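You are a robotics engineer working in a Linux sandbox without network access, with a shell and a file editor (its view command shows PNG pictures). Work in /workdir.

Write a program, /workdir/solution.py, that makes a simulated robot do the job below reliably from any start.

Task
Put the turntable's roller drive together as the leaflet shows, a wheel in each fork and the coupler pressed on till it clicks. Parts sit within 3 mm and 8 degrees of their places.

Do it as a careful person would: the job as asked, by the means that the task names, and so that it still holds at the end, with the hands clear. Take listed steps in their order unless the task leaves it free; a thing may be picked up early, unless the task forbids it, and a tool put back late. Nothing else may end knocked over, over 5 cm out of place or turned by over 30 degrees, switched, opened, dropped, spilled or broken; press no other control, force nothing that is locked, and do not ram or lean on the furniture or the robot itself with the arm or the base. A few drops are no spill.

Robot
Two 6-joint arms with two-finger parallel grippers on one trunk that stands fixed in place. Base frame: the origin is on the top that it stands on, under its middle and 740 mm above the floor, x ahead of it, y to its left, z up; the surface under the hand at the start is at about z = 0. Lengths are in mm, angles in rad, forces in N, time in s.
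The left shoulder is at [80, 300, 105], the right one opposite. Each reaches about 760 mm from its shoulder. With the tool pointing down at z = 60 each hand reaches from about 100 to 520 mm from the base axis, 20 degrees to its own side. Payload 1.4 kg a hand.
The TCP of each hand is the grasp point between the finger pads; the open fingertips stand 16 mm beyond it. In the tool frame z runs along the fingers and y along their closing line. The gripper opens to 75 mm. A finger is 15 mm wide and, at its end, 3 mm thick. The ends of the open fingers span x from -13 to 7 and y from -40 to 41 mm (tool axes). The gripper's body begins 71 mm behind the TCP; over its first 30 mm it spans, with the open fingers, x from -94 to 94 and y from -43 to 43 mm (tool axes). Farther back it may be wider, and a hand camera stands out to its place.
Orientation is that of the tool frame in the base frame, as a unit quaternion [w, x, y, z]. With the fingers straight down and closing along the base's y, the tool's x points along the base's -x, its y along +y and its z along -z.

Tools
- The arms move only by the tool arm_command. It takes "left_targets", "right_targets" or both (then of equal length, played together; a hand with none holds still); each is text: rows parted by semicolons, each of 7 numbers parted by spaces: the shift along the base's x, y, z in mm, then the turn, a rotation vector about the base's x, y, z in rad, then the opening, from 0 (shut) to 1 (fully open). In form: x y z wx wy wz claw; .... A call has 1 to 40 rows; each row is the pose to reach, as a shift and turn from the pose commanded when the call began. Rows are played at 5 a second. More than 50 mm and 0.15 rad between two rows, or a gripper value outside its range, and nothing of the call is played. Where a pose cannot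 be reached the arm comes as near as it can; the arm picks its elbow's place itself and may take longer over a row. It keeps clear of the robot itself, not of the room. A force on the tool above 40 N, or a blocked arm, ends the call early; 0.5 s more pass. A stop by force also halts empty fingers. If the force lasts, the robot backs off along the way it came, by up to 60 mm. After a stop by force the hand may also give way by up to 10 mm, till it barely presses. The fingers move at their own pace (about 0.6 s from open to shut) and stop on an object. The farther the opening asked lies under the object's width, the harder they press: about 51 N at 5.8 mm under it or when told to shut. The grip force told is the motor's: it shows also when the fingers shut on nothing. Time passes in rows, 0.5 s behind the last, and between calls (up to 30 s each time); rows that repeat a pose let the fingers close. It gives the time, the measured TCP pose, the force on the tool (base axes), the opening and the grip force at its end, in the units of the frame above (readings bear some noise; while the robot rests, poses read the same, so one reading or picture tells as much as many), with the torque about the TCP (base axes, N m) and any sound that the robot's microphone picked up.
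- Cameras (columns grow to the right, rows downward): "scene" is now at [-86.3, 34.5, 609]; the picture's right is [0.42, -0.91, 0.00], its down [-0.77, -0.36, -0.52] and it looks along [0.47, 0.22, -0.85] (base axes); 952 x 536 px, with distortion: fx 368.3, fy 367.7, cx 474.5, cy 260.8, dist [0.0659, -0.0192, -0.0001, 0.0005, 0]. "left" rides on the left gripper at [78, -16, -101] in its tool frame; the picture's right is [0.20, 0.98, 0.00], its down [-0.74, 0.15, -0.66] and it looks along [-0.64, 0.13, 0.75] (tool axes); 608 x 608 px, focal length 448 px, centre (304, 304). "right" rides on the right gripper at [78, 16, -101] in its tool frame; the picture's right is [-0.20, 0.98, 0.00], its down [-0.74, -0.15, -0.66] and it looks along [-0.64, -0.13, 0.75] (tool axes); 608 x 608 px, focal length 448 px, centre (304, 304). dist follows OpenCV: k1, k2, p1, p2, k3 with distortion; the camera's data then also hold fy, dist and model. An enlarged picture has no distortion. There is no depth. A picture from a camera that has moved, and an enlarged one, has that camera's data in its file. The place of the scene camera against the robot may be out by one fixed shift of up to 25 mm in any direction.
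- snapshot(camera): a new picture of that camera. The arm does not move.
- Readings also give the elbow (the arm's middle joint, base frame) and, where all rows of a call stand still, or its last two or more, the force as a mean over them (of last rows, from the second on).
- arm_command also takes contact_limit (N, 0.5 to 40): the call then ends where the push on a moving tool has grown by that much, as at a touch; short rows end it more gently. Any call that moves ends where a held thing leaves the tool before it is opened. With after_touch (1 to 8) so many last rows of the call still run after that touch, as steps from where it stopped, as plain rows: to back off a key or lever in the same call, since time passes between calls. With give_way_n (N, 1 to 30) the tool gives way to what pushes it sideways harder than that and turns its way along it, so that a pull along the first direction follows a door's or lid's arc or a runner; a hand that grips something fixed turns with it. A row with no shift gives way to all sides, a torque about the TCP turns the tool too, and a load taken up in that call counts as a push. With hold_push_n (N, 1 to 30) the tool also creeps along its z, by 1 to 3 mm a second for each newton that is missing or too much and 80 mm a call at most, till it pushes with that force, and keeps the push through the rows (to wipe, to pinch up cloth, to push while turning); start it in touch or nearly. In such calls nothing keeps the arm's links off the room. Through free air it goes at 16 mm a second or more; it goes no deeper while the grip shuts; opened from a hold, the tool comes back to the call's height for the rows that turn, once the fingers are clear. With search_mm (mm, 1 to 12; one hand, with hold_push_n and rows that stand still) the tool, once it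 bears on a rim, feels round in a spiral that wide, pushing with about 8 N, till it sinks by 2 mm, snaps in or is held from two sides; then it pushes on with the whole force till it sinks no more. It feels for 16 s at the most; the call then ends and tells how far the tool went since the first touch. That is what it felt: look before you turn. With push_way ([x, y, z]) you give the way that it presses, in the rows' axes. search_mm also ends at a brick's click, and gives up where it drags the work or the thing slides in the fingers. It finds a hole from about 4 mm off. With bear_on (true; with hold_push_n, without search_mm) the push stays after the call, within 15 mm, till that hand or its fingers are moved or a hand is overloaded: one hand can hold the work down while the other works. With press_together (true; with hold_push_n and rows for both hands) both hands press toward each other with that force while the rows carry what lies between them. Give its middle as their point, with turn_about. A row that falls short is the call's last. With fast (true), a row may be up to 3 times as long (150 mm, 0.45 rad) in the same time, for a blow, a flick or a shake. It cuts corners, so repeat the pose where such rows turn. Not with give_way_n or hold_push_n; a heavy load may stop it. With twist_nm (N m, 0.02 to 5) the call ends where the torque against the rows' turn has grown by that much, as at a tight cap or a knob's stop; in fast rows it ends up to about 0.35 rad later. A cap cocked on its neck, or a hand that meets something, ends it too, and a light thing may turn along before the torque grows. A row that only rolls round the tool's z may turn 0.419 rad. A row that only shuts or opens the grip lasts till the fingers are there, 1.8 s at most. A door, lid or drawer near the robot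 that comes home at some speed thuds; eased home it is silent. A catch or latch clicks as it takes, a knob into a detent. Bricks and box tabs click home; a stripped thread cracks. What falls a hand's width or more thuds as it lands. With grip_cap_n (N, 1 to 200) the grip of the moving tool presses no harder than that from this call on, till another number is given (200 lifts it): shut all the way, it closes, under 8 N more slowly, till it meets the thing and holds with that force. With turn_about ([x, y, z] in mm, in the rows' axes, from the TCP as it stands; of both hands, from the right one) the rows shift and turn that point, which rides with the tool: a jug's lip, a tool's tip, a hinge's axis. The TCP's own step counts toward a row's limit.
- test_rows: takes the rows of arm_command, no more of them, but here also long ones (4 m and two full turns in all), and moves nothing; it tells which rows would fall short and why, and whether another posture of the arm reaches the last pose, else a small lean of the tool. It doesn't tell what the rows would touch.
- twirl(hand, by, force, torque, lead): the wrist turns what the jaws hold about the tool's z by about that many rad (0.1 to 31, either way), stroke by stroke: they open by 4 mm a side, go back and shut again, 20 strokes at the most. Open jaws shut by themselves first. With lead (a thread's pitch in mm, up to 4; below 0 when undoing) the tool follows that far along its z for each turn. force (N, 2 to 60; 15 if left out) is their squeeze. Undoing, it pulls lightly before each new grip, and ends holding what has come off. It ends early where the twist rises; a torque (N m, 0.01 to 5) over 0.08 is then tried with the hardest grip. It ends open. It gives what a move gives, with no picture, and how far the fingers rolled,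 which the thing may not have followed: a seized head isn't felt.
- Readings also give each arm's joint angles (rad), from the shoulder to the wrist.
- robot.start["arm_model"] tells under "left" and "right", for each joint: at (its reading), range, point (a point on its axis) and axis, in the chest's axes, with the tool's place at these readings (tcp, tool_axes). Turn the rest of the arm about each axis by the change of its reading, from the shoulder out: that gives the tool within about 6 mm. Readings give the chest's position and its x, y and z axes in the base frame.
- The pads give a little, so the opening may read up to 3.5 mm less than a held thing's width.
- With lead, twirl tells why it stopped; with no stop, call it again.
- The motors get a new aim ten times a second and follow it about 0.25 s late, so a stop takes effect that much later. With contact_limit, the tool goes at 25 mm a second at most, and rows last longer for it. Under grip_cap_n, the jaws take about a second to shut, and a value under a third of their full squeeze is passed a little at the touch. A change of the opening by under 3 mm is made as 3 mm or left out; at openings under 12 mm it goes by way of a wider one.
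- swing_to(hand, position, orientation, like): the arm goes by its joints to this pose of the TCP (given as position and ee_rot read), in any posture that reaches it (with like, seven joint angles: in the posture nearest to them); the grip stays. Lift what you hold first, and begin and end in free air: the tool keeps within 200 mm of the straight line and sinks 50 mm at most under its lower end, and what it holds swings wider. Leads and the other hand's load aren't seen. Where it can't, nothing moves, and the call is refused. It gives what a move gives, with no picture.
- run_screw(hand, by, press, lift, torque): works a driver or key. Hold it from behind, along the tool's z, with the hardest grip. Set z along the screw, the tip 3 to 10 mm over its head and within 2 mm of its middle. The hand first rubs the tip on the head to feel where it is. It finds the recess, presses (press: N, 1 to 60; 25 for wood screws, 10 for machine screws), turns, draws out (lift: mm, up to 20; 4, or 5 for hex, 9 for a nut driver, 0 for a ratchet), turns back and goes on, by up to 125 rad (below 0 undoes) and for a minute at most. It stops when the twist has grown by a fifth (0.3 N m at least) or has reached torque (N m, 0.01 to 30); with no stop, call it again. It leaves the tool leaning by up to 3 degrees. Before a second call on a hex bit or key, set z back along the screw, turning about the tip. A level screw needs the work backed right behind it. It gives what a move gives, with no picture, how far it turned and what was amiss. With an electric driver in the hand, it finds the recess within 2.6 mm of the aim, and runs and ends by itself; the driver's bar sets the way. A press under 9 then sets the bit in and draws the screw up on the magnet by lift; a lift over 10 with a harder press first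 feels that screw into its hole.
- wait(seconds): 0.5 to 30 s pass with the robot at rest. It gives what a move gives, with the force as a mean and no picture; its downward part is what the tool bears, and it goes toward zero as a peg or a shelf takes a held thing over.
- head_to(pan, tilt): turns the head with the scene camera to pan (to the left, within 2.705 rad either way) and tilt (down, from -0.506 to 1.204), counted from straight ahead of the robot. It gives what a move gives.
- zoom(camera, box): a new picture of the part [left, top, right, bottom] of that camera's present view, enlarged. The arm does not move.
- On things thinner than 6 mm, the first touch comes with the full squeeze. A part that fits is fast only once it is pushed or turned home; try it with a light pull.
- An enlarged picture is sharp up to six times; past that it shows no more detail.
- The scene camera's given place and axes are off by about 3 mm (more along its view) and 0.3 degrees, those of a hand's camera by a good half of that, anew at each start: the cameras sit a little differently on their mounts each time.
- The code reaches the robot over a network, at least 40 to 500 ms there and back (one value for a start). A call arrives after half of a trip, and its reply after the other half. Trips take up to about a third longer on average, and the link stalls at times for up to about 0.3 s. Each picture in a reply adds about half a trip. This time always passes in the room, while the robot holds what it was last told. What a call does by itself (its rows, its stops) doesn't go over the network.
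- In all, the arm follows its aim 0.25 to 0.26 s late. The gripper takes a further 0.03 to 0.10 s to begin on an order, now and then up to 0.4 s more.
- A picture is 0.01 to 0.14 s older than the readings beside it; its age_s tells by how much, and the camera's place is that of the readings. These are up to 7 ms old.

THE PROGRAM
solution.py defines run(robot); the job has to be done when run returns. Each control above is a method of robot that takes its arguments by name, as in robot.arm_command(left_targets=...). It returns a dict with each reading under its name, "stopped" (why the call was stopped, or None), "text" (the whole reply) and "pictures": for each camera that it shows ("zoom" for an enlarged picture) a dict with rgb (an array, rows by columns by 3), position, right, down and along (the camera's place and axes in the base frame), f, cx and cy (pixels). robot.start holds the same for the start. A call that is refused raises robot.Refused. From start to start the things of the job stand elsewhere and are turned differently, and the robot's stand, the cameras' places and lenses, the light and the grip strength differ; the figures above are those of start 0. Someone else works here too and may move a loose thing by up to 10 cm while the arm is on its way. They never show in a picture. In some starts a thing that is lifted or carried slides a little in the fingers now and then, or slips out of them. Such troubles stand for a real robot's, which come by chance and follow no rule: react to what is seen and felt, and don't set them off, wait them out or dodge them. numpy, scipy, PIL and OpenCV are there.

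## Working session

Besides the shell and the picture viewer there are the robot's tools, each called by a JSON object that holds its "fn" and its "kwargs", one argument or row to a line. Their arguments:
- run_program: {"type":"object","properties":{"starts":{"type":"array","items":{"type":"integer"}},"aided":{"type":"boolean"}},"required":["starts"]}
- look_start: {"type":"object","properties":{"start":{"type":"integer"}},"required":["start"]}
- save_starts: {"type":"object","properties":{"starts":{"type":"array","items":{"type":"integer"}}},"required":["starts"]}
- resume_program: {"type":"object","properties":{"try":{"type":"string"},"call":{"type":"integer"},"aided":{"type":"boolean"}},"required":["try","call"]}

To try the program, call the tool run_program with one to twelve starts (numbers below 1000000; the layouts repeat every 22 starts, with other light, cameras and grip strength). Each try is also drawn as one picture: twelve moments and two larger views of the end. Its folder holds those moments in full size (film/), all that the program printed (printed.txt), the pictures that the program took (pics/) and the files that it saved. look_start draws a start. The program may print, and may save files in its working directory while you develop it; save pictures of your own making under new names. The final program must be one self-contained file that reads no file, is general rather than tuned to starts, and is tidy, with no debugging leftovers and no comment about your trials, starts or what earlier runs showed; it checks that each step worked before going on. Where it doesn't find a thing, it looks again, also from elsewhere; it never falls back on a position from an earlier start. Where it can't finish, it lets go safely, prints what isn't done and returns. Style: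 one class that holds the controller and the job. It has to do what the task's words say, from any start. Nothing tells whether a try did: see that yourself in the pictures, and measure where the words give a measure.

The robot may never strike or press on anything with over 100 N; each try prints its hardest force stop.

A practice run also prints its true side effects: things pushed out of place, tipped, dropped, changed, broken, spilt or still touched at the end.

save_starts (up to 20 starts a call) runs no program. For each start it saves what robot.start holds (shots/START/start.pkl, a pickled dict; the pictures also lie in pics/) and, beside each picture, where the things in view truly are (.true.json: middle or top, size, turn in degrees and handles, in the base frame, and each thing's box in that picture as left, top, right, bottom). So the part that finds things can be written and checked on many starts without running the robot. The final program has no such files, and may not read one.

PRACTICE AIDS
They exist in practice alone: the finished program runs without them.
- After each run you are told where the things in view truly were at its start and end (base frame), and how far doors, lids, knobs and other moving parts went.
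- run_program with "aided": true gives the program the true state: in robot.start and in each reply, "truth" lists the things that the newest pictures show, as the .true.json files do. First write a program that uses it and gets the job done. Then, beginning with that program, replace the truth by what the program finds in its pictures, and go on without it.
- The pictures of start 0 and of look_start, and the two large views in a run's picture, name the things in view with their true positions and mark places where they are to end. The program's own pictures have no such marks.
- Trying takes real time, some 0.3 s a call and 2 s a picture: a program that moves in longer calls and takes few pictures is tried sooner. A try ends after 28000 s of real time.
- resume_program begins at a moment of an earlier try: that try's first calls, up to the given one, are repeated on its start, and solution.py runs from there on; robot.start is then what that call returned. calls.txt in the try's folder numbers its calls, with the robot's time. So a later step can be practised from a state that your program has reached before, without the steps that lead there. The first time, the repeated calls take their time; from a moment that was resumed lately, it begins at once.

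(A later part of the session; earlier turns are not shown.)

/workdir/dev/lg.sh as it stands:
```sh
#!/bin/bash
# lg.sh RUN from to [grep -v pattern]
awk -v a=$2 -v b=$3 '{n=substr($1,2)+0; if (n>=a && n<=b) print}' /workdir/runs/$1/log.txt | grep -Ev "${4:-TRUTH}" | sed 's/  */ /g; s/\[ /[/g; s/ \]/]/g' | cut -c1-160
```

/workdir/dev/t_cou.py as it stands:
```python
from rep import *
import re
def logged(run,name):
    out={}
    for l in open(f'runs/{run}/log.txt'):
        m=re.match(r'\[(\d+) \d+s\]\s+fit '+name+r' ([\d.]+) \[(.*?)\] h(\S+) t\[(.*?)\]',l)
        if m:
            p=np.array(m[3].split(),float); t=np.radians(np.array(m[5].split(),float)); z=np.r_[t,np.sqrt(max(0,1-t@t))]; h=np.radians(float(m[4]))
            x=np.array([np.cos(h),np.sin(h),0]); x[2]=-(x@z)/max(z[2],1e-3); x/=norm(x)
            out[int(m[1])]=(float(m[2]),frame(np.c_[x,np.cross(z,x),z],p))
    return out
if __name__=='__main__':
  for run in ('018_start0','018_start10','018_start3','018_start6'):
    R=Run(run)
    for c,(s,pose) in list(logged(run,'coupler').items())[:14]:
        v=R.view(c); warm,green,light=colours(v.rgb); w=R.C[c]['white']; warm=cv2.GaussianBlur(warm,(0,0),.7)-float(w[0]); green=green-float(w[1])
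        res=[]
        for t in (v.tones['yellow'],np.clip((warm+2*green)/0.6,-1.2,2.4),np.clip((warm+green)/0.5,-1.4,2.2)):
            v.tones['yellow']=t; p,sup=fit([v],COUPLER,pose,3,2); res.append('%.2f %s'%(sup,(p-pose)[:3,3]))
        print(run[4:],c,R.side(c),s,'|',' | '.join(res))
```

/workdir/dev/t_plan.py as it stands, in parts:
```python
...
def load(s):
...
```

```bash
cd /workdir; for r in runs/02[234]_*; do awk -v r=$(basename $r) '/insert (wheel)/{f=1;next} f&&/ held /{h=$0; f=0; g=1} g&&/SINKS 0/{sub(/.*held/,"",h); print r, h, $4,$5,$6; g=0}' $r/log.txt; done | sed 's/\[ */[/g; s/  */ /g' | awk '{print}' | cut -c1-110
```

```text
022_start1 [-1.07 0.12 10.97] [-0. 0.11 0.48] skew 0.5 0 True 1.8
022_start1 [0.33 0.07 11.12] [-0.65 -0. -179.79] skew 0.5 0 True 0.6
022_start14 [0.81 -0.07 11.08] [26.1 -0.07 177.81] skew 16.7 0 True -0.3
022_start14 [0.21 0.15 12.18] [0. 0.14 -0.04] skew 0.1 0 True 1.4
022_start14 [2.12 0.08 11.75] [-0.44 -0. -179.88] skew 0.3 0 True 0.9
022_start15 [0.94 0.01 12.07] [0.03 0. -179.74] skew 0.3 0 True -0.2
022_start15 [-0.2 0.06 10.47] [0.08 -0. 179.96] skew 0.1 0 True 1.5
022_start15 [-0.06 0.08 10.81] [0.05 0. -179.86] skew 0.1 0 True 0.7
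022_start16 [-0.07 0.12 12.87] [0.62 0. -179.43] skew 0.7 0 True 1.0
022_start16 [0.29 0.12 11.56] [0.38 -0. 179.88] skew 0.3 0 True 0.2
022_start16 [1.61 0.12 11. ] [0.49 -0. 179.78] skew 0.4 0 True 1.7
022_start17 [0.46 0.01 11.03] [-0.02 15.08 0.14] skew 15.1 0 True -0.2
022_start17 [1.49 0.07 10.5 ] [12.01 -0.03 179.28] skew 7.7 0 True 0.8
022_start17 [0.19 0.07 11.01] [2.52 -0.01 179.73] skew 1.6 0 True 1.1
022_start18 [1.43 0.1 10.79] [1.23 0. -179.69] skew 0.8 0 True 1.9
022_start18 [0.08 0.06 11.56] [0. -0. 0.12] skew 0.1 0 True 0.8
022_start18 [0.4 0.11 10.89] [0. -0.01 0.04] skew 0.0 0 True 1.4
022_start19 [0.57 0.1 11.17] [0.16 0. -179.86] skew 0.2 0 True 0.5
022_start19 [-0.43 0.11 11.78] [0. -0.47 0.2 ] skew 0.5 0 True 0.2
022_start19 [-0.36 0.05 10.74] [-0.16 0. 179.57] skew 0.4 0 True 0.9
022_start2 [1.73 -0.07 11.14] [0.11 0. -179.97] skew 0.1 0 True 1.7
022_start2 [1.74 -0.07 11.44] [0. -7.82 0.04] skew 7.8 0 True 2.3
022_start20 [-0.14 0.13 11.8 ] [-0. -0.05 -0.21] skew 0.2 0 True 0.4
022_start20 [-1.3 0.09 9.74] [-0. -0.11 -0.12] skew 0.2 0 True 2.0
022_start20 [-1.03 0.08 10.45] [-0.63 0. 179.91] skew 0.4 0 True 1.9
022_start21 [1.01 0.16 11.04] [-1.15 -0.02 -178.21] skew 1.9 0 True 1.6
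022_start8 [0.7 0.1 10.05] [0.01 -7.61 0.17] skew 7.6 0 True 3.2
022_start8 [0.93 0.19 11.2 ] [-0. 0.09 0.03] skew 0.1 0 True 1.1
022_start8 [-0.19 0.12 8.46] [0.74 0. -179.93] skew 0.5 0 True 3.3
024_start1 [0.14 0.14 10.41] [-0.48 0. 179.98] skew 0.3 0 True 1.9
024_start1 [0.01 0.11 10.26] [0.43 0. -179.97] skew 0.3 0 True 1.8
024_start1 [-0.17 0.13 10.56] [0.58 0. -179.99] skew 0.4 0 True 1.4
024_start10 [1.43 -0.09 11.59] [0. 0.14 -0.39] skew 0.8 0 True 0.3
024_start10 [1.99 -0.11 9.77] [-12.46 -0.01 -179.45] skew 7.9 0 True 0.6
024_start10 [0.99 -0.08 9.6 ] [11.8 -0. 179.57] skew 7.5 0 True 0.8
024_start15 [0.61 -0.01 11.26] [-0.33 0. 179.76] skew 0.5 0 True -0.1
024_start15 [0.68 0.09 10.9 ] [0.15 -0. 179.99] skew 0.1 0 True 1.2
024_start15 [0.94 0.07 12.24] [0.35 -0. 179.9 ] skew 0.3 0 True 0.4
024_start18 [1.07 0.08 11.67] [0.85 0. -179.87] skew 0.6 0 True 1.2
024_start2 [0.33 -0.01 11.71] [-1.38 0. 179.87] skew 0.9 0 True 0.9
024_start2 [0.6 -0.05 11.14] [12.01 0.03 -179.31] skew 7.7 0 True 2.3
024_start2 [0.19 -0.12 12.27] [-0. -0.17 -0.09] skew 0.2 0 True 0.4
024_start21 [0.14 0.12 10.84] [1.14 0. -179.98] skew 0.7 0 True 1.6
024_start3 [-0.51 0.14 8.73] [-0.04 14.7 0.28] skew 14.7 0 True 2.2
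024_start3 [-0.03 0.13 11.69] [0.05 -7.82 0.71] skew 7.9 0 True 1.2
024_start3 [0.92 0.16 10.12] [0. -0.02 0.1 ] skew 0.2 0 True 2.3
024_start4 [-0.25 0.11 9.34] [11.65 -0. 179.6 ] skew 7.4 0 True 2.1
024_start4 [1.28 0.18 12.2 ] [0.3 -0. 179.94] skew 0.2 0 True -0.1
024_start4 [1.11 0.12 11.86] [0.4 0. -179.85] skew 0.4 0 True 2.0
024_start43 [0.96 0.21 11.39] [0.28 0. -179.65] skew 0.7 0 True 0.9
024_start43 [-0.45 0.22 12.46] [0.1 -0. 179.83] skew 0.3 0 True 0.2
024_start6 [-0.01 -0.08 12.13] [0. 15.15 -0.01] skew 15.1 0 True -0.1
024_start6 [-0.47 -0.13 11.13] [-0. -0.1 -0.16] skew 0.3 0 True 0.5
024_start6 [2.3 -0.1 11.56] [0. 0.37 -0.52] skew 1.1 0 True 0.7
024_start7 [0.21 0.08 12.16] [-0.27 0. 179.94] skew 0.2 0 True -0.6
024_start7 [0.02 0.04 12.39] [10.94 -0.09 178.67] skew 7.3 0 True 0.0
024_start7 [1.58 0.04 11.13] [-0.08 0. 179.67] skew 0.7 0 True 1.0
024_start8 [-0.08 0.13 8.22] [-0. -7.76 -0.07] skew 7.8 0 False 4.2
024_start8 [1.41 0.17 12.34] [-0. -0.01 -0.02] skew 0.0 0 True -0.3
024_start8 [-0.08 0.11 11.18] [-2.07 0.02 178.61] skew 3.1 0 True 1.0
024_start8 [0.06 0.16 11.29] [-2.05 -0.03 -178.43] skew 3.4 0 True 0.6awk: fatal: cannot open file `runs/023_start0/log.txt' for reading: No such file or directory
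awk: fatal: cannot open file `runs/023_start1/log.txt' for reading: No such file or directory
awk: fatal: cannot open file `runs/023_start2/log.txt' for reading: No such file or directory
awk: fatal: cannot open file `runs/023_start3/log.txt' for reading: No such file or directory
awk: fatal: cannot open file `runs/023_start4/log.txt' for reading: No such file or directory
awk: fatal: cannot open file `runs/023_start5/log.txt' for reading: No such file or directory
```

```bash
cd /workdir; dev/lg.sh 024_start1 208 290 'TRUTH|fit plinth' | cut -c1-200
```

```text
[208 312s] look_at left 
[210 329s] follow l [119.7 381.27 119.38] err [-0.05 1.02 0.88] dq [-3. -1. -4. 0. 1. -5.] F [0.2, 0.6, 0.3] w 32.1
[210 329s] visit left lean 0 q [-0.97 -0.5 2.17 1.46 1.57 0.08]
[213 329s] fit wheel 0.29 [269.46 420.42 49.4] h130.5 t[-5.97 -3.7] moved [5.85 3.1 -5.49] [4.19 -5.67 -9.44]
[213 329s] fit wheel 0.38 [269.36 420.37 49.54] h130.5 t[2.52 3.49] moved [2.79 0.74 -2.05] [-3.69 2.23 -9.53]
[214 329s] fit wheel 0.95 [126.58 401.74 11.36] h54.4 t[0.11 -0.46] moved [0.33 -0.01 0.36] [0.46 0.13 -5.56]
[214 329s] fit wheel 0.95 [126.58 401.73 11.37] h54.4 t[0.01 -0.4] moved [1.06 1.93 -4.17] [0.39 0.03 -5.56]
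[214 329s] park right
[214 329s] bother left 40.5
[214 329s] bother right inf
[214 329s] pick left wheel 
[215 335s] grip left 35 -> 35.0 0.0
[216 335s] NOT ALLOWED 29 35 [-0.97 -0.03 2.37 1.06 1.57 -0.02]
[218 338s] follow l [124.31 401.3 61.65] err [-2.33 -0.58 0.34] dq [-4. -5. 5. 3. 4. -4.] F [0.2, -0.3, -0.2] w 35.0
[218 338s] visit left lean 18 q [-0.85 -0.12 2.23 1.3 1.71 0.15]
[220 338s] fit wheel 0.89 [124.14 399.26 11.3] h54.2 t[-3.3 2.64] moved [0.14 -0.24 0.3] [-2.47 -3.43 -5.8]
[222 342s] follow l [122.73 397.71 61.43] err [-1.45 -1.51 -0.17] dq [-2. 1. 4. 3. -1. -2.] F [1.3, 1.1, -0.2] w 35.0
[222 342s] visit left lean 18 q [-0.84 -0.12 2.24 1.31 1.71 0.15]
[222 342s] descend left 
[223 342s] fit wheel 0.92 [124.81 398.51 11.36] h54.3 t[-3.94 3.08] moved [0.63 -0.71 0.11] [-2.93 -4.07 0.05]
[223 342s] AIM [14.59 9.83 46.56] [-0.41 0.25 -0.01]
[224 344s] follow l [123.52 398.38 34.03] err [-1.31 -0.09 0.39] dq [-3. -2. 2. 2. 2. -4.] F [-0.4, 0.1, 1.0] w 35.0
[225 344s] fit wheel 0.91 [124.21 399. 11.39] h54.4 t[-2.13 1.77] moved [-0.62 0.53 0.09] [-1.63 -2.25 0.09]
[225 344s] AIM [6.62 4.06 20.92] [-0.03 0.13 -0.19]
[226 346s] REPLY arm_command None ["left hand out of reach, approached as far as the arm can: row 2 (row 2: the arm would meet the robot's body; short by 7.0 mm
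[227 348s] !! TROUBLE in follow the left arm was stopped: out of reach
[227 348s] withdraw
[229 352s] follow l [124.15 398.45 68.18] err [0.3 -0.56 0.38] dq [4. -2. -0. 2. -0. 3.] F [0.1, -0.8, -2.4] w 35.0
[229 352s] fetch wheel 
[229 352s] find wheel
[231 352s] fit wheel 0.92 [124.02 398.8 11.15] h54.6 t[-2.86 2.29] moved [0.02 0.05 0.15] [-2.15 -2.97 -5.38]
[231 352s] park right
[231 352s] bother left 74.5
[231 352s] bother right inf
[231 352s] pick left wheel 
[232 355s] grip left 35 -> 35.0 0.0
[233 355s] NOT ALLOWED 28 35 [-1.11 -0.07 2.31 1.2 1.45 -0.2]
[235 359s] follow l [124.05 398.2 64.24] err [0.03 -0.65 0.44] dq [-1. 1. -2. 4. -5. -3.] F [-0.2, 0.8, 0.8] w 35.0
[235 359s] visit left lean 21 q [-0.67 -0.2 2.28 1.3 1.86 0.33]
[237 359s] fit wheel 0.95 [124.51 398.45 11.78] h54.3 t[-1.08 1.47] moved [0.51 -0.3 0.78] [-1.41 -1.15 -5.68]
[237 359s] fit wheel 0.96 [124.51 398.45 11.79] h54.3 t[-1.1 1.48] moved [0.3 1.93 -3.68] [-1.43 -1.17 -5.68]
[239 362s] follow l [123.47 397.43 64.79] err [-1.12 -0.86 0.42] dq [2. -0. 1. 5. 2. 2.] F [-1.4, -0.1, -0.4] w 35.0
[239 362s] visit left lean 22 q [-0.67 -0.2 2.28 1.3 1.86 0.34]
[239 362s] descend left 
[240 362s] fit wheel 0.95 [124.35 398.38 11.5] h54.6 t[2.14 -0.76] moved [-0.24 0.09 -0.08] [1.14 1.83 0.01]
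[240 362s] AIM [8.01 17.43 46.73] [0.01 0.28 -0.06]
[241 365s] follow l [123.71 398.12 37.64] err [-0.75 -0.21 1.48] dq [-3. -6. -2. 7. -1. -3.] F [-0.5, 0.7, 1.4] w 35.0
[242 365s] fit wheel 0.91 [123.92 399.06 11.18] h55.1 t[-0.48 0.97] moved [-0.53 0.73 -0.2] [-0.52 -0.81 0.39]
[242 365s] AIM [4.02 7.76 22.02] [-0.07 -0.02 -0.37]
[243 367s] REPLY arm_command None ["left hand out of reach, approached as far as the arm can: row 2 (row 2: the arm would meet the robot's body; short by 4.0 mm
[244 369s] !! TROUBLE in follow the left arm was stopped: out of reach
[244 369s] withdraw
[246 372s] follow l [123.19 398.09 69.43] err [-0.27 -1.2 0.2] dq [3. -8. 4. 1. -2. 2.] F [0.5, -0.3, -1.4] w 35.0
[246 372s] fetch wheel 
[246 372s] find wheel
[248 372s] fit wheel 0.93 [124.21 399.07 11.16] h55.1 t[1.76 -0.66] moved [0.21 -0.43 0.16] [0.59 1.79 -4.93]
[248 372s] park right
[248 372s] bother left 110.2
[248 372s] bother right inf
[248 372s] pick left wheel 
[249 375s] grip left 35 -> 35.0 0.1
[250 375s] NOT ALLOWED 29 35 [-0.97 -0.03 2.38 1.06 1.57 -0.01]
[251 375s] NOT ALLOWED 29 35 [-1.23 0.05 2.34 1.12 1.32 -0.36]
[253 379s] follow l [123.67 398.65 62.06] err [-0.52 -0.48 0.68] dq [-5. -6. 1. 2. -4. -3.] F [-1.2, -1.1, -1.1] w 35.0
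[253 379s] visit left lean 18 q [-0.85 -0.12 2.24 1.31 1.7 0.15]
[255 379s] fit wheel 0.91 [124.44 398.11 10.88] h55.1 t[-2.57 2.05] moved [0.44 0.11 -0.12] [-1.94 -2.66 -4.86]
[255 379s] fit wheel 0.92 [124.44 398.09 10.96] h55.1 t[-5.35 3.94] moved [0.47 1.63 -4.79] [-3.72 -5.52 -4.85]
[256 379s] NOT ALLOWED 32 35 [-0.84 -0.03 2.39 1.07 1.7 0.17]
[258 385s] follow l [124.5 397.9 64.34] err [0.03 -0.21 0.54] dq [-2. -1. -2. 3. -3. -2.] F [-0.6, 1.0, 0.9] w 35.0
[258 385s] visit left lean 21 q [-0.67 -0.2 2.28 1.3 1.86 0.35]
[258 385s] descend left 
[259 385s] fit wheel 0.93 [124.62 398.45 11.25] h54.9 t[0.33 0.28] moved [0.15 0.33 0.24] [-0.14 0.23 -0.25]
[259 385s] AIM [7.07 17. 46.82] [0.04 -0.22 0.27]
[260 387s] follow l [123.34 398.88 37.36] err [-1.35 0.43 1.39] dq [-4. -7. -0. 5. 2. -8.] F [-0.1, 0.3, 1.1] w 35.0
[261 387s] fit wheel 0.90 [124.25 398.82 11.07] h55.1 t[2.92 -1.49] moved [-0.44 0.38 -0.13] [1.81 2.69 0.09]
[261 387s] AIM [3.51 8.77 21.55] [0.08 -0.02 -0.39]
[262 389s] follow l [124.66 399.39 15.29] err [0.31 0.52 1.45] dq [-4. -1. -6. 6. -3. -4.] F [0.5, -0.5, 4.5] w 35.0
[263 389s] NOT ALLOWED 1 13 [-0.69 -0.14 2.45 1.04 1.84 0.33]
[265 391s] REPLY arm_command None ["left hand out of reach, approached as far as the arm can: row 2 (row 2: the arm would meet the robot's body; short by 3.0 mm
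[266 393s] !! TROUBLE in ease the left arm was stopped: out of reach
[266 393s] withdraw
[268 396s] follow l [124.14 398.9 65.7] err [-0.16 -0.62 0.39] dq [2. -3. 1. 3. -0. 4.] F [-1.0, -0.5, -1.3] w 35.0
[268 396s] fetch wheel 
[268 396s] find wheel
[270 396s] fit wheel 0.93 [124.3 398.91 11.34] h55.2 t[1.77 -0.68] moved [0.3 -0.59 0.34] [0.6 1.8 -4.77]
[270 396s] park right
[270 396s] bother left 141.1
[270 396s] bother right inf
[270 396s] pick left wheel 
[271 399s] grip left 35 -> 35.0 0.1
[272 399s] NOT ALLOWED 28 35 [-1.11 -0.07 2.3 1.2 1.44 -0.19]
[274 404s] follow l [123.66 399.18 60.67] err [-0.62 0.11 -0.36] dq [1. 3. 1. -0. 4. -0.] F [-0.3, 0.3, 0.9] w 35.0
[274 404s] visit left lean 11 q [-0.92 -0.27 2.3 1.25 1.71 0.33]
[276 404s] fit wheel 0.91 [124.86 399.36 10.86] h55.1 t[0.66 -0.57] moved [0.11 -0.14 -0.14] [0.54 0.68 -4.9]
[276 404s] fit wheel 0.92 [124.87 399.26 11.08] h55.1 t[-1.37 0.76] moved [0.36 -2.26 4.65] [-0.7 -1.4 -4.94]
[278 408s] follow l [124.53 400.33 61.52] err [-0.29 1.12 0.47] dq [-3. 1. -3. 0. 3. -1.] F [-0.1, -0.4, 0.9] w 35.0
[278 408s] visit left lean 11 q [-0.92 -0.28 2.3 1.25 1.71 0.33]
[278 408s] descend left 
[279 408s] fit wheel 0.93 [124.89 399.97 11.33] h55.1 t[-1.08 0.4] moved [0.06 0.76 0.27] [-0.53 -1. 0.01]
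[279 408s] AIM [3.75 8.8 49.28] [0.07 0.15 0.06]
[280 411s] follow l [124.11 399.65 33.25] err [-0.64 -0.18 0.02] dq [-0. -1. 1. 1. 2. -1.] F [-0.3, 0.6, 0.3] w 35.0
[281 411s] fit wheel 0.92 [124.67 399.36 11.16] h55.0 t[3.05 -2.3] moved [-0.08 -0.47 -0.07] [2.1 3.2 -0.05]
[281 411s] AIM [1.71 4.31 21.6] [0.11 0.04 0.02]
[282 413s] follow l [123.61 399.08 11.27] err [-1.01 -0.21 0.15] dq [-2. -4. 2. 1. 2. -2.] F [-0.7, 0.3, 0.9] w 35.0
[283 413s] fit wheel 0.92 [124.23 398.85 10.73] h55.2 t[-1.28 0.84] moved [-0.39 -0.44 -0.39] [-0.94 -1.22 0.25]
[283 413s] AIM [0.02 0.74 0.42] [0.12 0.03 -0.29]
[284 415s] grip left 0 -> 22.4 21.5
[285 417s] follow l [123.3 398.89 54.39] err [-0.45 -0.75 1.21] dq [2. -2. -3. 8. 1. 1.] F [0.4, 0.2, -2.0] w 22.4
[286 417s] fit wheel 0.89 [123.07 398.38 54.54] h55.9 t[0.07 -0.11] moved [-0.16 -0.53 0.56] [0.06 0.02 0.58]
[286 417s] held [1.07 0.07 11.41] [0.88 -7.05 14.25] skew 29.2
[286 417s] set_down left
[290 428s] follow l [340.65 170.21 52.18] err [0.13 0.42 1.35] dq [-1. -6. 2. -0. 2. 4.] F [-0.7, 0.0, 1.0] w 22.4
[290 428s] visit left lean 7 q [0.42 0.45 1.54 1.27 1.59 0.15]
```

```bash
cd /workdir; cat dev/off.py dev/t_new.py; dev/lg.sh 024_start21 130 400 'NOT ALLOWED|fit plinth' | cut -c1-200 | head -60
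```

```text
from rep import *
class Fake:
    Refused=KeyError
    def __init__(s,n): s.start=pickle.load(open(f'/workdir/shots/{n%22}/start.pkl','rb'))
def state(run,call):
    job=Assembler(Fake(int(run.split('start')[1]))); C=pickle.load(open(f'/workdir/runs/{run}/cams.pkl','rb')); C=C[max(k for k in C if k<=call)]
    job.plinth,job.leaflet,job.guide=C['plinth'],C['leaflet'],C['guide']
    for a in job.arms:
        T,w,_=C['arms'][a.side]; a.reading=solve(a,T[None])[0][0]; a.width=w
    job.main=min(job.arms,key=lambda a:norm(a.points[0,:2]-job.plinth[:2,3]))
    def follow(arm,postures,pace=0): job.route=np.array(postures); arm.reading=postures[-1]
    job.follow=follow
    return job
from off import *
from t_cou import logged
import time
R=Run('022_start10')
for c in (32,38,48):
    s,p=logged('022_start10','roller guide')[c]; t=time.time(); q,s2=recognise(R.view(c),GUIDE,p[:3,3],0); print(c,s,s2,pz(q),time.time()-t)
R=Run('022_start2'); L=logged('022_start2','wheel'); held=inv(R.C[264]['arms']['right'][0])@L[264][1]
for c in (268,272,275,279,283):
    T=R.C[c]['arms']['right'][0]; v=R.view(c); a=fit([v],WHEEL,T@held,.5,.7,reach=.6); b=fit([v],WHEEL,T@held,(2,.3,2),3,reach=2)
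    print(c,'%.2f %.2f'%(a[1],b[1]),(inv(T)@a[0])[:3,3],skew(WHEEL,inv(T)@a[0]))
job=state('022_start21',105); arm=job.main; job.allowed=lambda arm,p:len(p); arm.width=35
for x,y in ((65,152),(52,158),(42,166),(300,100)):
    pose=shift(x,y,11)@turn('z',-38); t=time.time(); tools,costs=job.grasps(arm,WHEEL,pose,job.seats(WHEEL,1)); t1=time.time()
    tot=costs+job.rate(arm,tools,34)[0]; t2=time.time(); print(len(tools),np.isfinite(tot).sum(),t1-t,t2-t1)
    for i in np.argsort(tot)[:6]: print('   %.0f'%tot[i],'lean %.0f side %.0f twist %.0f'%(lean(tools[i]),np.degrees(tools[i,2,1]),90-angle((inv(tools[i])@pose)[1,0])))
    t=time.time()
    try: job.visit(arm,tools,extra=costs); print('visit',time.time()-t)
    except RuntimeError as e: print(e)
[130 153s] ease l err [-0.7 -0.15 1.64] dq [2. -5. -0. -1. 3. 1.] trim [0. -3. -1. -2. 0. -1.] F [-0.8, -0.4, -0.2]
[130 153s] SINKS 0 True 1.6
[130 153s] PEEK sunk
[131 153s] TRUTH pli[289, 331, 30]92/0 gui[282, 316, 43]152/2 whe[369, 333, 47]2/0 whe[52, 158, 11]-38/0 whe[310, 166, 11]-76/0 cou[136, 114, 9]156/0
[131 153s] release left
[131 153s] PEEK before release
[132 153s] TRUTH pli[289, 331, 30]92/0 gui[282, 316, 43]152/2 whe[369, 333, 47]2/0 whe[52, 158, 11]-38/0 whe[310, 166, 11]-76/0 cou[136, 114, 9]156/0
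[133 155s] grip left 32 -> 32.0 0.2
[133 155s] PEEK opened
[134 155s] TRUTH pli[289, 331, 30]92/0 gui[282, 316, 42]152/0 whe[369, 333, 45]2/0 whe[52, 158, 11]-38/0 whe[310, 166, 11]-76/0 cou[136, 114, 9]156/0
[135 156s] follow l [394.77 325.28 91.67] err [-0.08 -0.34 -2.32] dq [1. 3. 6. -6. -0. 0.] F [-1.2, 0.2, -2.0] w 32.0
[135 156s] check wheel 0
[136 156s] TRUTH pli[289, 331, 30]92/0 gui[282, 316, 42]152/0 whe[369, 333, 45]2/0 whe[52, 158, 11]-38/0 whe[310, 166, 11]-76/0 cou[136, 114, 9]156/0
[136 156s] bias [1.26 0.59 -1.77 -3.83 -0.58 -0.9] plinth [314.23 326.23 34.12] h-0.1 t[0.03 0.07]
[136 156s] fit whole 0.96 [313.92 326.07 47.12] h-0.2 t[0.03 0.07] moved [-0.26 0.12 -0.] [0. 0. 0.06]
[137 156s] fit wheel 0.63 [394.18 325.49 44.74] h0.2 t[-0.74 0.87] moved [0.31 -0.36 -0.34] [-0.81 -0.77 0.32]
[137 156s] SEATED wheel 0 guide h-0.1
[137 156s] withdraw
[137 156s] fetch wheel 
[137 156s] find wheel
[137 156s] park right 15
[139 158s] TRUTH pli[289, 331, 30]92/0 gui[282, 316, 42]152/0 whe[369, 333, 45]2/0 whe[52, 158, 11]-38/0 whe[310, 166, 11]-76/0 cou[136, 114, 9]156/0
[140 158s] fit wheel 0.66 [389.16 335.74 40.9] h0.9 t[-1.94 4.28] moved [6.28 4.33 -7.62] [-4.3 -1.91 0.85]
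[140 158s] fit wheel 0.67 [389.65 336.21 40.12] h1.8 t[-0.46 1.9] moved [-1.84 -1.47 2.17] [-1.91 -0.43 1.76]
[140 158s] fit wheel 0.67 [389.52 336.03 40.47] h1.3 t[-2. 2.67] moved [4.52 0.28 -4.53] [-2.32 -2.42 -18.72]
[141 158s] fit wheel 0.26 [414.86 382.24 50.44] h-177.1 t[-37.51 -0.29] moved [-2.52 -0.78 -0.31] [-1.45 15.1 1.68]
[141 158s] fit wheel 0.28 [419.11 385.62 45.72] h-177.8 t[-38. -3.27] moved [-1.21 0.36 -1.66] [0.94 14.32 3.54]
[142 158s] fit wheel 0.98 [70.17 158.75 10.32] h141.7 t[-0.37 -0.11] moved [0.17 0. -0.68] [0.11 -0.37 1.69]
[142 158s] park right
[142 158s] bother left 42.7
[142 158s] bother right 140.6
[142 158s] pick left wheel 
[143 161s] grip left 35 -> 35.0 0.0
[184 161s] !! TROUBLE in visit the left arm has no clear posture for its next step
[184 161s] withdraw
[184 161s] fetch wheel 
[184 161s] find wheel
[185 161s] TRUTH pli[289, 331, 30]92/0 gui[282, 316, 42]152/0 whe[369, 333, 45]2/0 whe[52, 158, 11]-38/0 whe[310, 166, 11]-76/0 cou[136, 114, 9]156/0
[186 161s] park right 15
[188 174s] TRUTH pli[289, 331, 30]92/0 gui[282, 316, 42]152/0 whe[369, 333, 45]2/0 whe[52, 158, 11]-38/0 whe[310, 166, 11]-76/0 cou[136, 114, 9]156/0
[189 174s] fit wheel 0.62 [389.27 335.78 40.85] h0.4 t[-2.7 2.33] moved [6.39 4.37 -7.67] [-2.34 -2.69 0.35]
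[189 174s] fit wheel 0.64 [391.25 337.19 38.55] h0.7 t[-3.27 0.88] moved [-3.11 -2.57 4.11] [-0.9 -3.27 0.66]
[189 174s] fit wheel 0.65 [389.72 336.15 40.21] h0.9 t[-1.93 3.48] moved [1.1 0.56 -1.27] [-3.5 -1.9 0.86]
[189 174s] fit wheel 0.66 [390.16 336.46 39.82] h1.2 t[-2.99 0.22] moved [5.16 0.71 -5.18] [0.27 -3. -18.81]
[190 174s] fit wheel 0.28 [414.05 382.43 51.12] h-176.7 t[-36.76 0.39] moved [-0.42 0.95 -2.99] [-2.17 16.09 1.43]
[191 174s] fit wheel 0.97 [70.15 158.73 10.43] h141.7 t[-0.46 -0.19] moved [0.15 -0.02 -0.57] [0.18 -0.46 1.69]
[191 174s] park right
[191 174s] bother left 214.2
[191 174s] bother right 140.6
[191 174s] park left
[193 180s] follow l [223.99 344.97 114.6] err [0.37 1.2 1.1] dq [-4. -1. -4. 1. 2. 1.] F [1.6, -0.5, -0.7] w 35.0
[193 180s] pick right wheel 
[193 180s] calibrate right
[194 180s] TRUTH pli[289, 331, 30]92/0 gui[282, 316, 42]152/0 whe[369, 333, 45]2/0 whe[52, 158, 11]-38/0 whe[310, 166, 11]-76/0 cou[136, 114, 9]156/0
[195 180s] fit whole 0.85 [222.07 -344.14 126.54] h164.4 t[-0.32 0.] moved [-1.08 1.72 2.38] [0.09 0.16 -0.06]
[196 181s] grip right 35 -> 35.0 0.0
[198 187s] follow r [69.2 158.22 65.69] err [-0.82 -0.36 2.41] dq [2. -4. -4. 7. 2. -0.] F [0.4, -1.8, -1.5] w 35.0
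[198 187s] visit right lean 19 q [1.48 0.37 1.64 0.8 1.64 1.85]
[199 187s] TRUTH pli[289, 331, 30]92/0 gui[282, 316, 42]152/0 whe[369, 333, 45]2/0 whe[52, 158, 11]-38/0 whe[310, 166, 11]-76/0 cou[136, 114, 9]156/0
[200 187s] fit wheel 0.98 [53.91 151.36 14.34] h142.2 t[1.23 -1.47] moved [0.8 -0.22 -1.28] [1.5 1.2 2.22]
```

```bash
cd /workdir; python - <<'E'
import json,glob
for n in range(22):
    fs=glob.glob(f'shots/{n}/pics/*scene*.true.json')
    if not fs: print(n,'none'); continue
    t=json.load(open(fs[0])); th=t['things'] if isinstance(t,dict) else t
    print(n,' | '.join('%s %s'%(x['name'],[int(v) for v in x.get('centre',x.get('middle',[0,0,0]))])+((' sz %s'%x['size']) if x['name']=='wheel rest' else '') for x in th if x['name'] not in('leaflet',)))
E
```

```text
0 turntable plinth [242, 268, 30] | roller guide [229, 569, 8] | turntable wheel [317, 15, 11] | turntable wheel [315, 70, 11] | turntable wheel [104, 40, 11] | drive coupler [-15, 126, 9] | wheel rest [182, -35, 4] sz [120.0, 32.0, 8.0]
1 turntable plinth [323, 360, 30] | roller guide [353, 619, 8] | turntable wheel [308, 21, 11] | turntable wheel [206, 163, 11] | drive coupler [394, 78, 9] | wheel rest [232, 15, 4] sz [120.0, 32.0, 8.0]
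2 turntable plinth [265, -218, 30] | roller guide [221, 85, 8] | turntable wheel [362, -496, 11] | turntable wheel [317, -509, 11] | turntable wheel [94, -538, 11] | drive coupler [95, -428, 9] | wheel rest [232, -485, 4] sz [120.0, 32.0, 8.0]
3 turntable plinth [315, 259, 30] | roller guide [247, 548, 8] | turntable wheel [88, 36, 11] | turntable wheel [373, -129, 11] | turntable wheel [255, 60, 11] | drive coupler [285, -46, 9] | wheel rest [232, -85, 4] sz [120.0, 32.0, 8.0]
4 turntable plinth [295, 224, 30] | roller guide [124, 484, 8] | turntable wheel [103, 102, 11] | turntable wheel [164, 70, 11] | turntable wheel [435, 77, 11] | drive coupler [434, -180, 9] | wheel rest [232, -85, 4] sz [120.0, 32.0, 8.0]
5 turntable plinth [278, 264, 30] | roller guide [264, 528, 8] | turntable wheel [281, -205, 11] | turntable wheel [149, 54, 11] | turntable wheel [329, 37, 11] | drive coupler [278, 67, 9] | wheel rest [232, -85, 4] sz [120.0, 32.0, 8.0]
6 turntable plinth [319, -170, 30] | roller guide [200, 84, 8] | turntable wheel [555, -363, 11] | turntable wheel [399, -317, 11] | drive coupler [487, -280, 9] | wheel rest [507, -462, 4] sz [120.0, 32.0, 8.0]
7 turntable plinth [329, 248, 30] | roller guide [351, 542, 8] | turntable wheel [221, 79, 11] | turntable wheel [292, -165, 11] | turntable wheel [331, 82, 11] | drive coupler [331, -38, 9] | wheel rest [232, -85, 4] sz [120.0, 32.0, 8.0]
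8 turntable plinth [241, 236, 30] | roller guide [201, 563, 8] | turntable wheel [83, 94, 11] | turntable wheel [122, -3, 11] | turntable wheel [330, 0, 11] | drive coupler [-41, 96, 9] | wheel rest [182, -35, 4] sz [120.0, 32.0, 8.0]
9 turntable plinth [332, 201, 30] | roller guide [263, 525, 8] | turntable wheel [80, 146, 11] | turntable wheel [141, 8, 11] | turntable wheel [430, -50, 11] | drive coupler [105, 81, 9] | wheel rest [232, -85, 4] sz [120.0, 32.0, 8.0]
10 turntable plinth [302, -223, 30] | roller guide [183, 51, 8] | turntable wheel [588, -367, 11] | turntable wheel [436, -321, 11] | turntable wheel [417, -569, 11] | drive coupler [648, -404, 9] | wheel rest [507, -462, 4] sz [120.0, 32.0, 8.0]
11 turntable plinth [296, 248, 30] | roller guide [259, 500, 8] | turntable wheel [457, 67, 11] | turntable wheel [340, 67, 11] | turntable wheel [327, -1, 11] | drive coupler [152, 77, 9] | wheel rest [232, 15, 4] sz [120.0, 32.0, 8.0]
12 turntable plinth [341, 291, 30] | roller guide [232, 621, 8] | turntable wheel [131, -41, 11] | turntable wheel [347, 94, 11] | turntable wheel [118, 86, 11] | drive coupler [340, 26, 9] | wheel rest [232, 15, 4] sz [120.0, 32.0, 8.0]
13 turntable plinth [317, 285, 30] | roller guide [284, 572, 8] | turntable wheel [296, 15, 11] | turntable wheel [184, 63, 11] | turntable wheel [308, 59, 11] | drive coupler [189, 131, 9] | wheel rest [232, 15, 4] sz [120.0, 32.0, 8.0]
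14 turntable plinth [353, 203, 30] | roller guide [351, 455, 8] | turntable wheel [398, 32, 11] | turntable wheel [182, 113, 11] | turntable wheel [463, 20, 11] | drive coupler [227, -208, 9] | wheel rest [232, -85, 4] sz [120.0, 32.0, 8.0]
15 turntable plinth [278, 327, 30] | roller guide [343, 609, 8] | turntable wheel [375, 165, 11] | turntable wheel [433, 94, 11] | turntable wheel [133, -36, 11] | drive coupler [171, 91, 9] | wheel rest [232, 15, 4] sz [120.0, 32.0, 8.0]
16 turntable plinth [302, 268, 30] | roller guide [305, 518, 8] | turntable wheel [330, 44, 11] | turntable wheel [167, 101, 11] | turntable wheel [421, -19, 11] | drive coupler [353, -52, 9] | wheel rest [229, 14, 4] sz [120.0, 32.0, 8.0]
17 turntable plinth [341, 122, 30] | roller guide [305, 420, 8] | turntable wheel [148, -137, 11] | turntable wheel [342, -150, 11] | turntable wheel [227, -321, 11] | drive coupler [79, -43, 9] | wheel rest [232, -185, 4] sz [120.0, 32.0, 8.0]
18 turntable plinth [263, 278, 30] | roller guide [161, 532, 8] | turntable wheel [354, 19, 11] | turntable wheel [36, 95, 11] | turntable wheel [326, 100, 11] | drive coupler [103, 55, 9] | wheel rest [182, -35, 4] sz [120.0, 32.0, 8.0]
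19 turntable plinth [267, 170, 30] | roller guide [311, 432, 8] | turntable wheel [272, 6, 11] | turntable wheel [89, -146, 11] | turntable wheel [131, -16, 11] | drive coupler [322, -57, 9] | wheel rest [182, -135, 4] sz [120.0, 32.0, 8.0]
20 turntable plinth [235, 281, 30] | roller guide [150, 552, 8] | turntable wheel [99, -81, 11] | turntable wheel [150, 81, 11] | turntable wheel [175, -147, 11] | drive coupler [311, -29, 9] | wheel rest [232, -85, 4] sz [120.0, 32.0, 8.0]
21 turntable plinth [289, 331, 30] | roller guide [310, 643, 8] | turntable wheel [163, -15, 11] | turntable wheel [52, 158, 11] | turntable wheel [310, 166, 11] | drive coupler [136, 114, 9] | wheel rest [232, 15, 4] sz [120.0, 32.0, 8.0]
```

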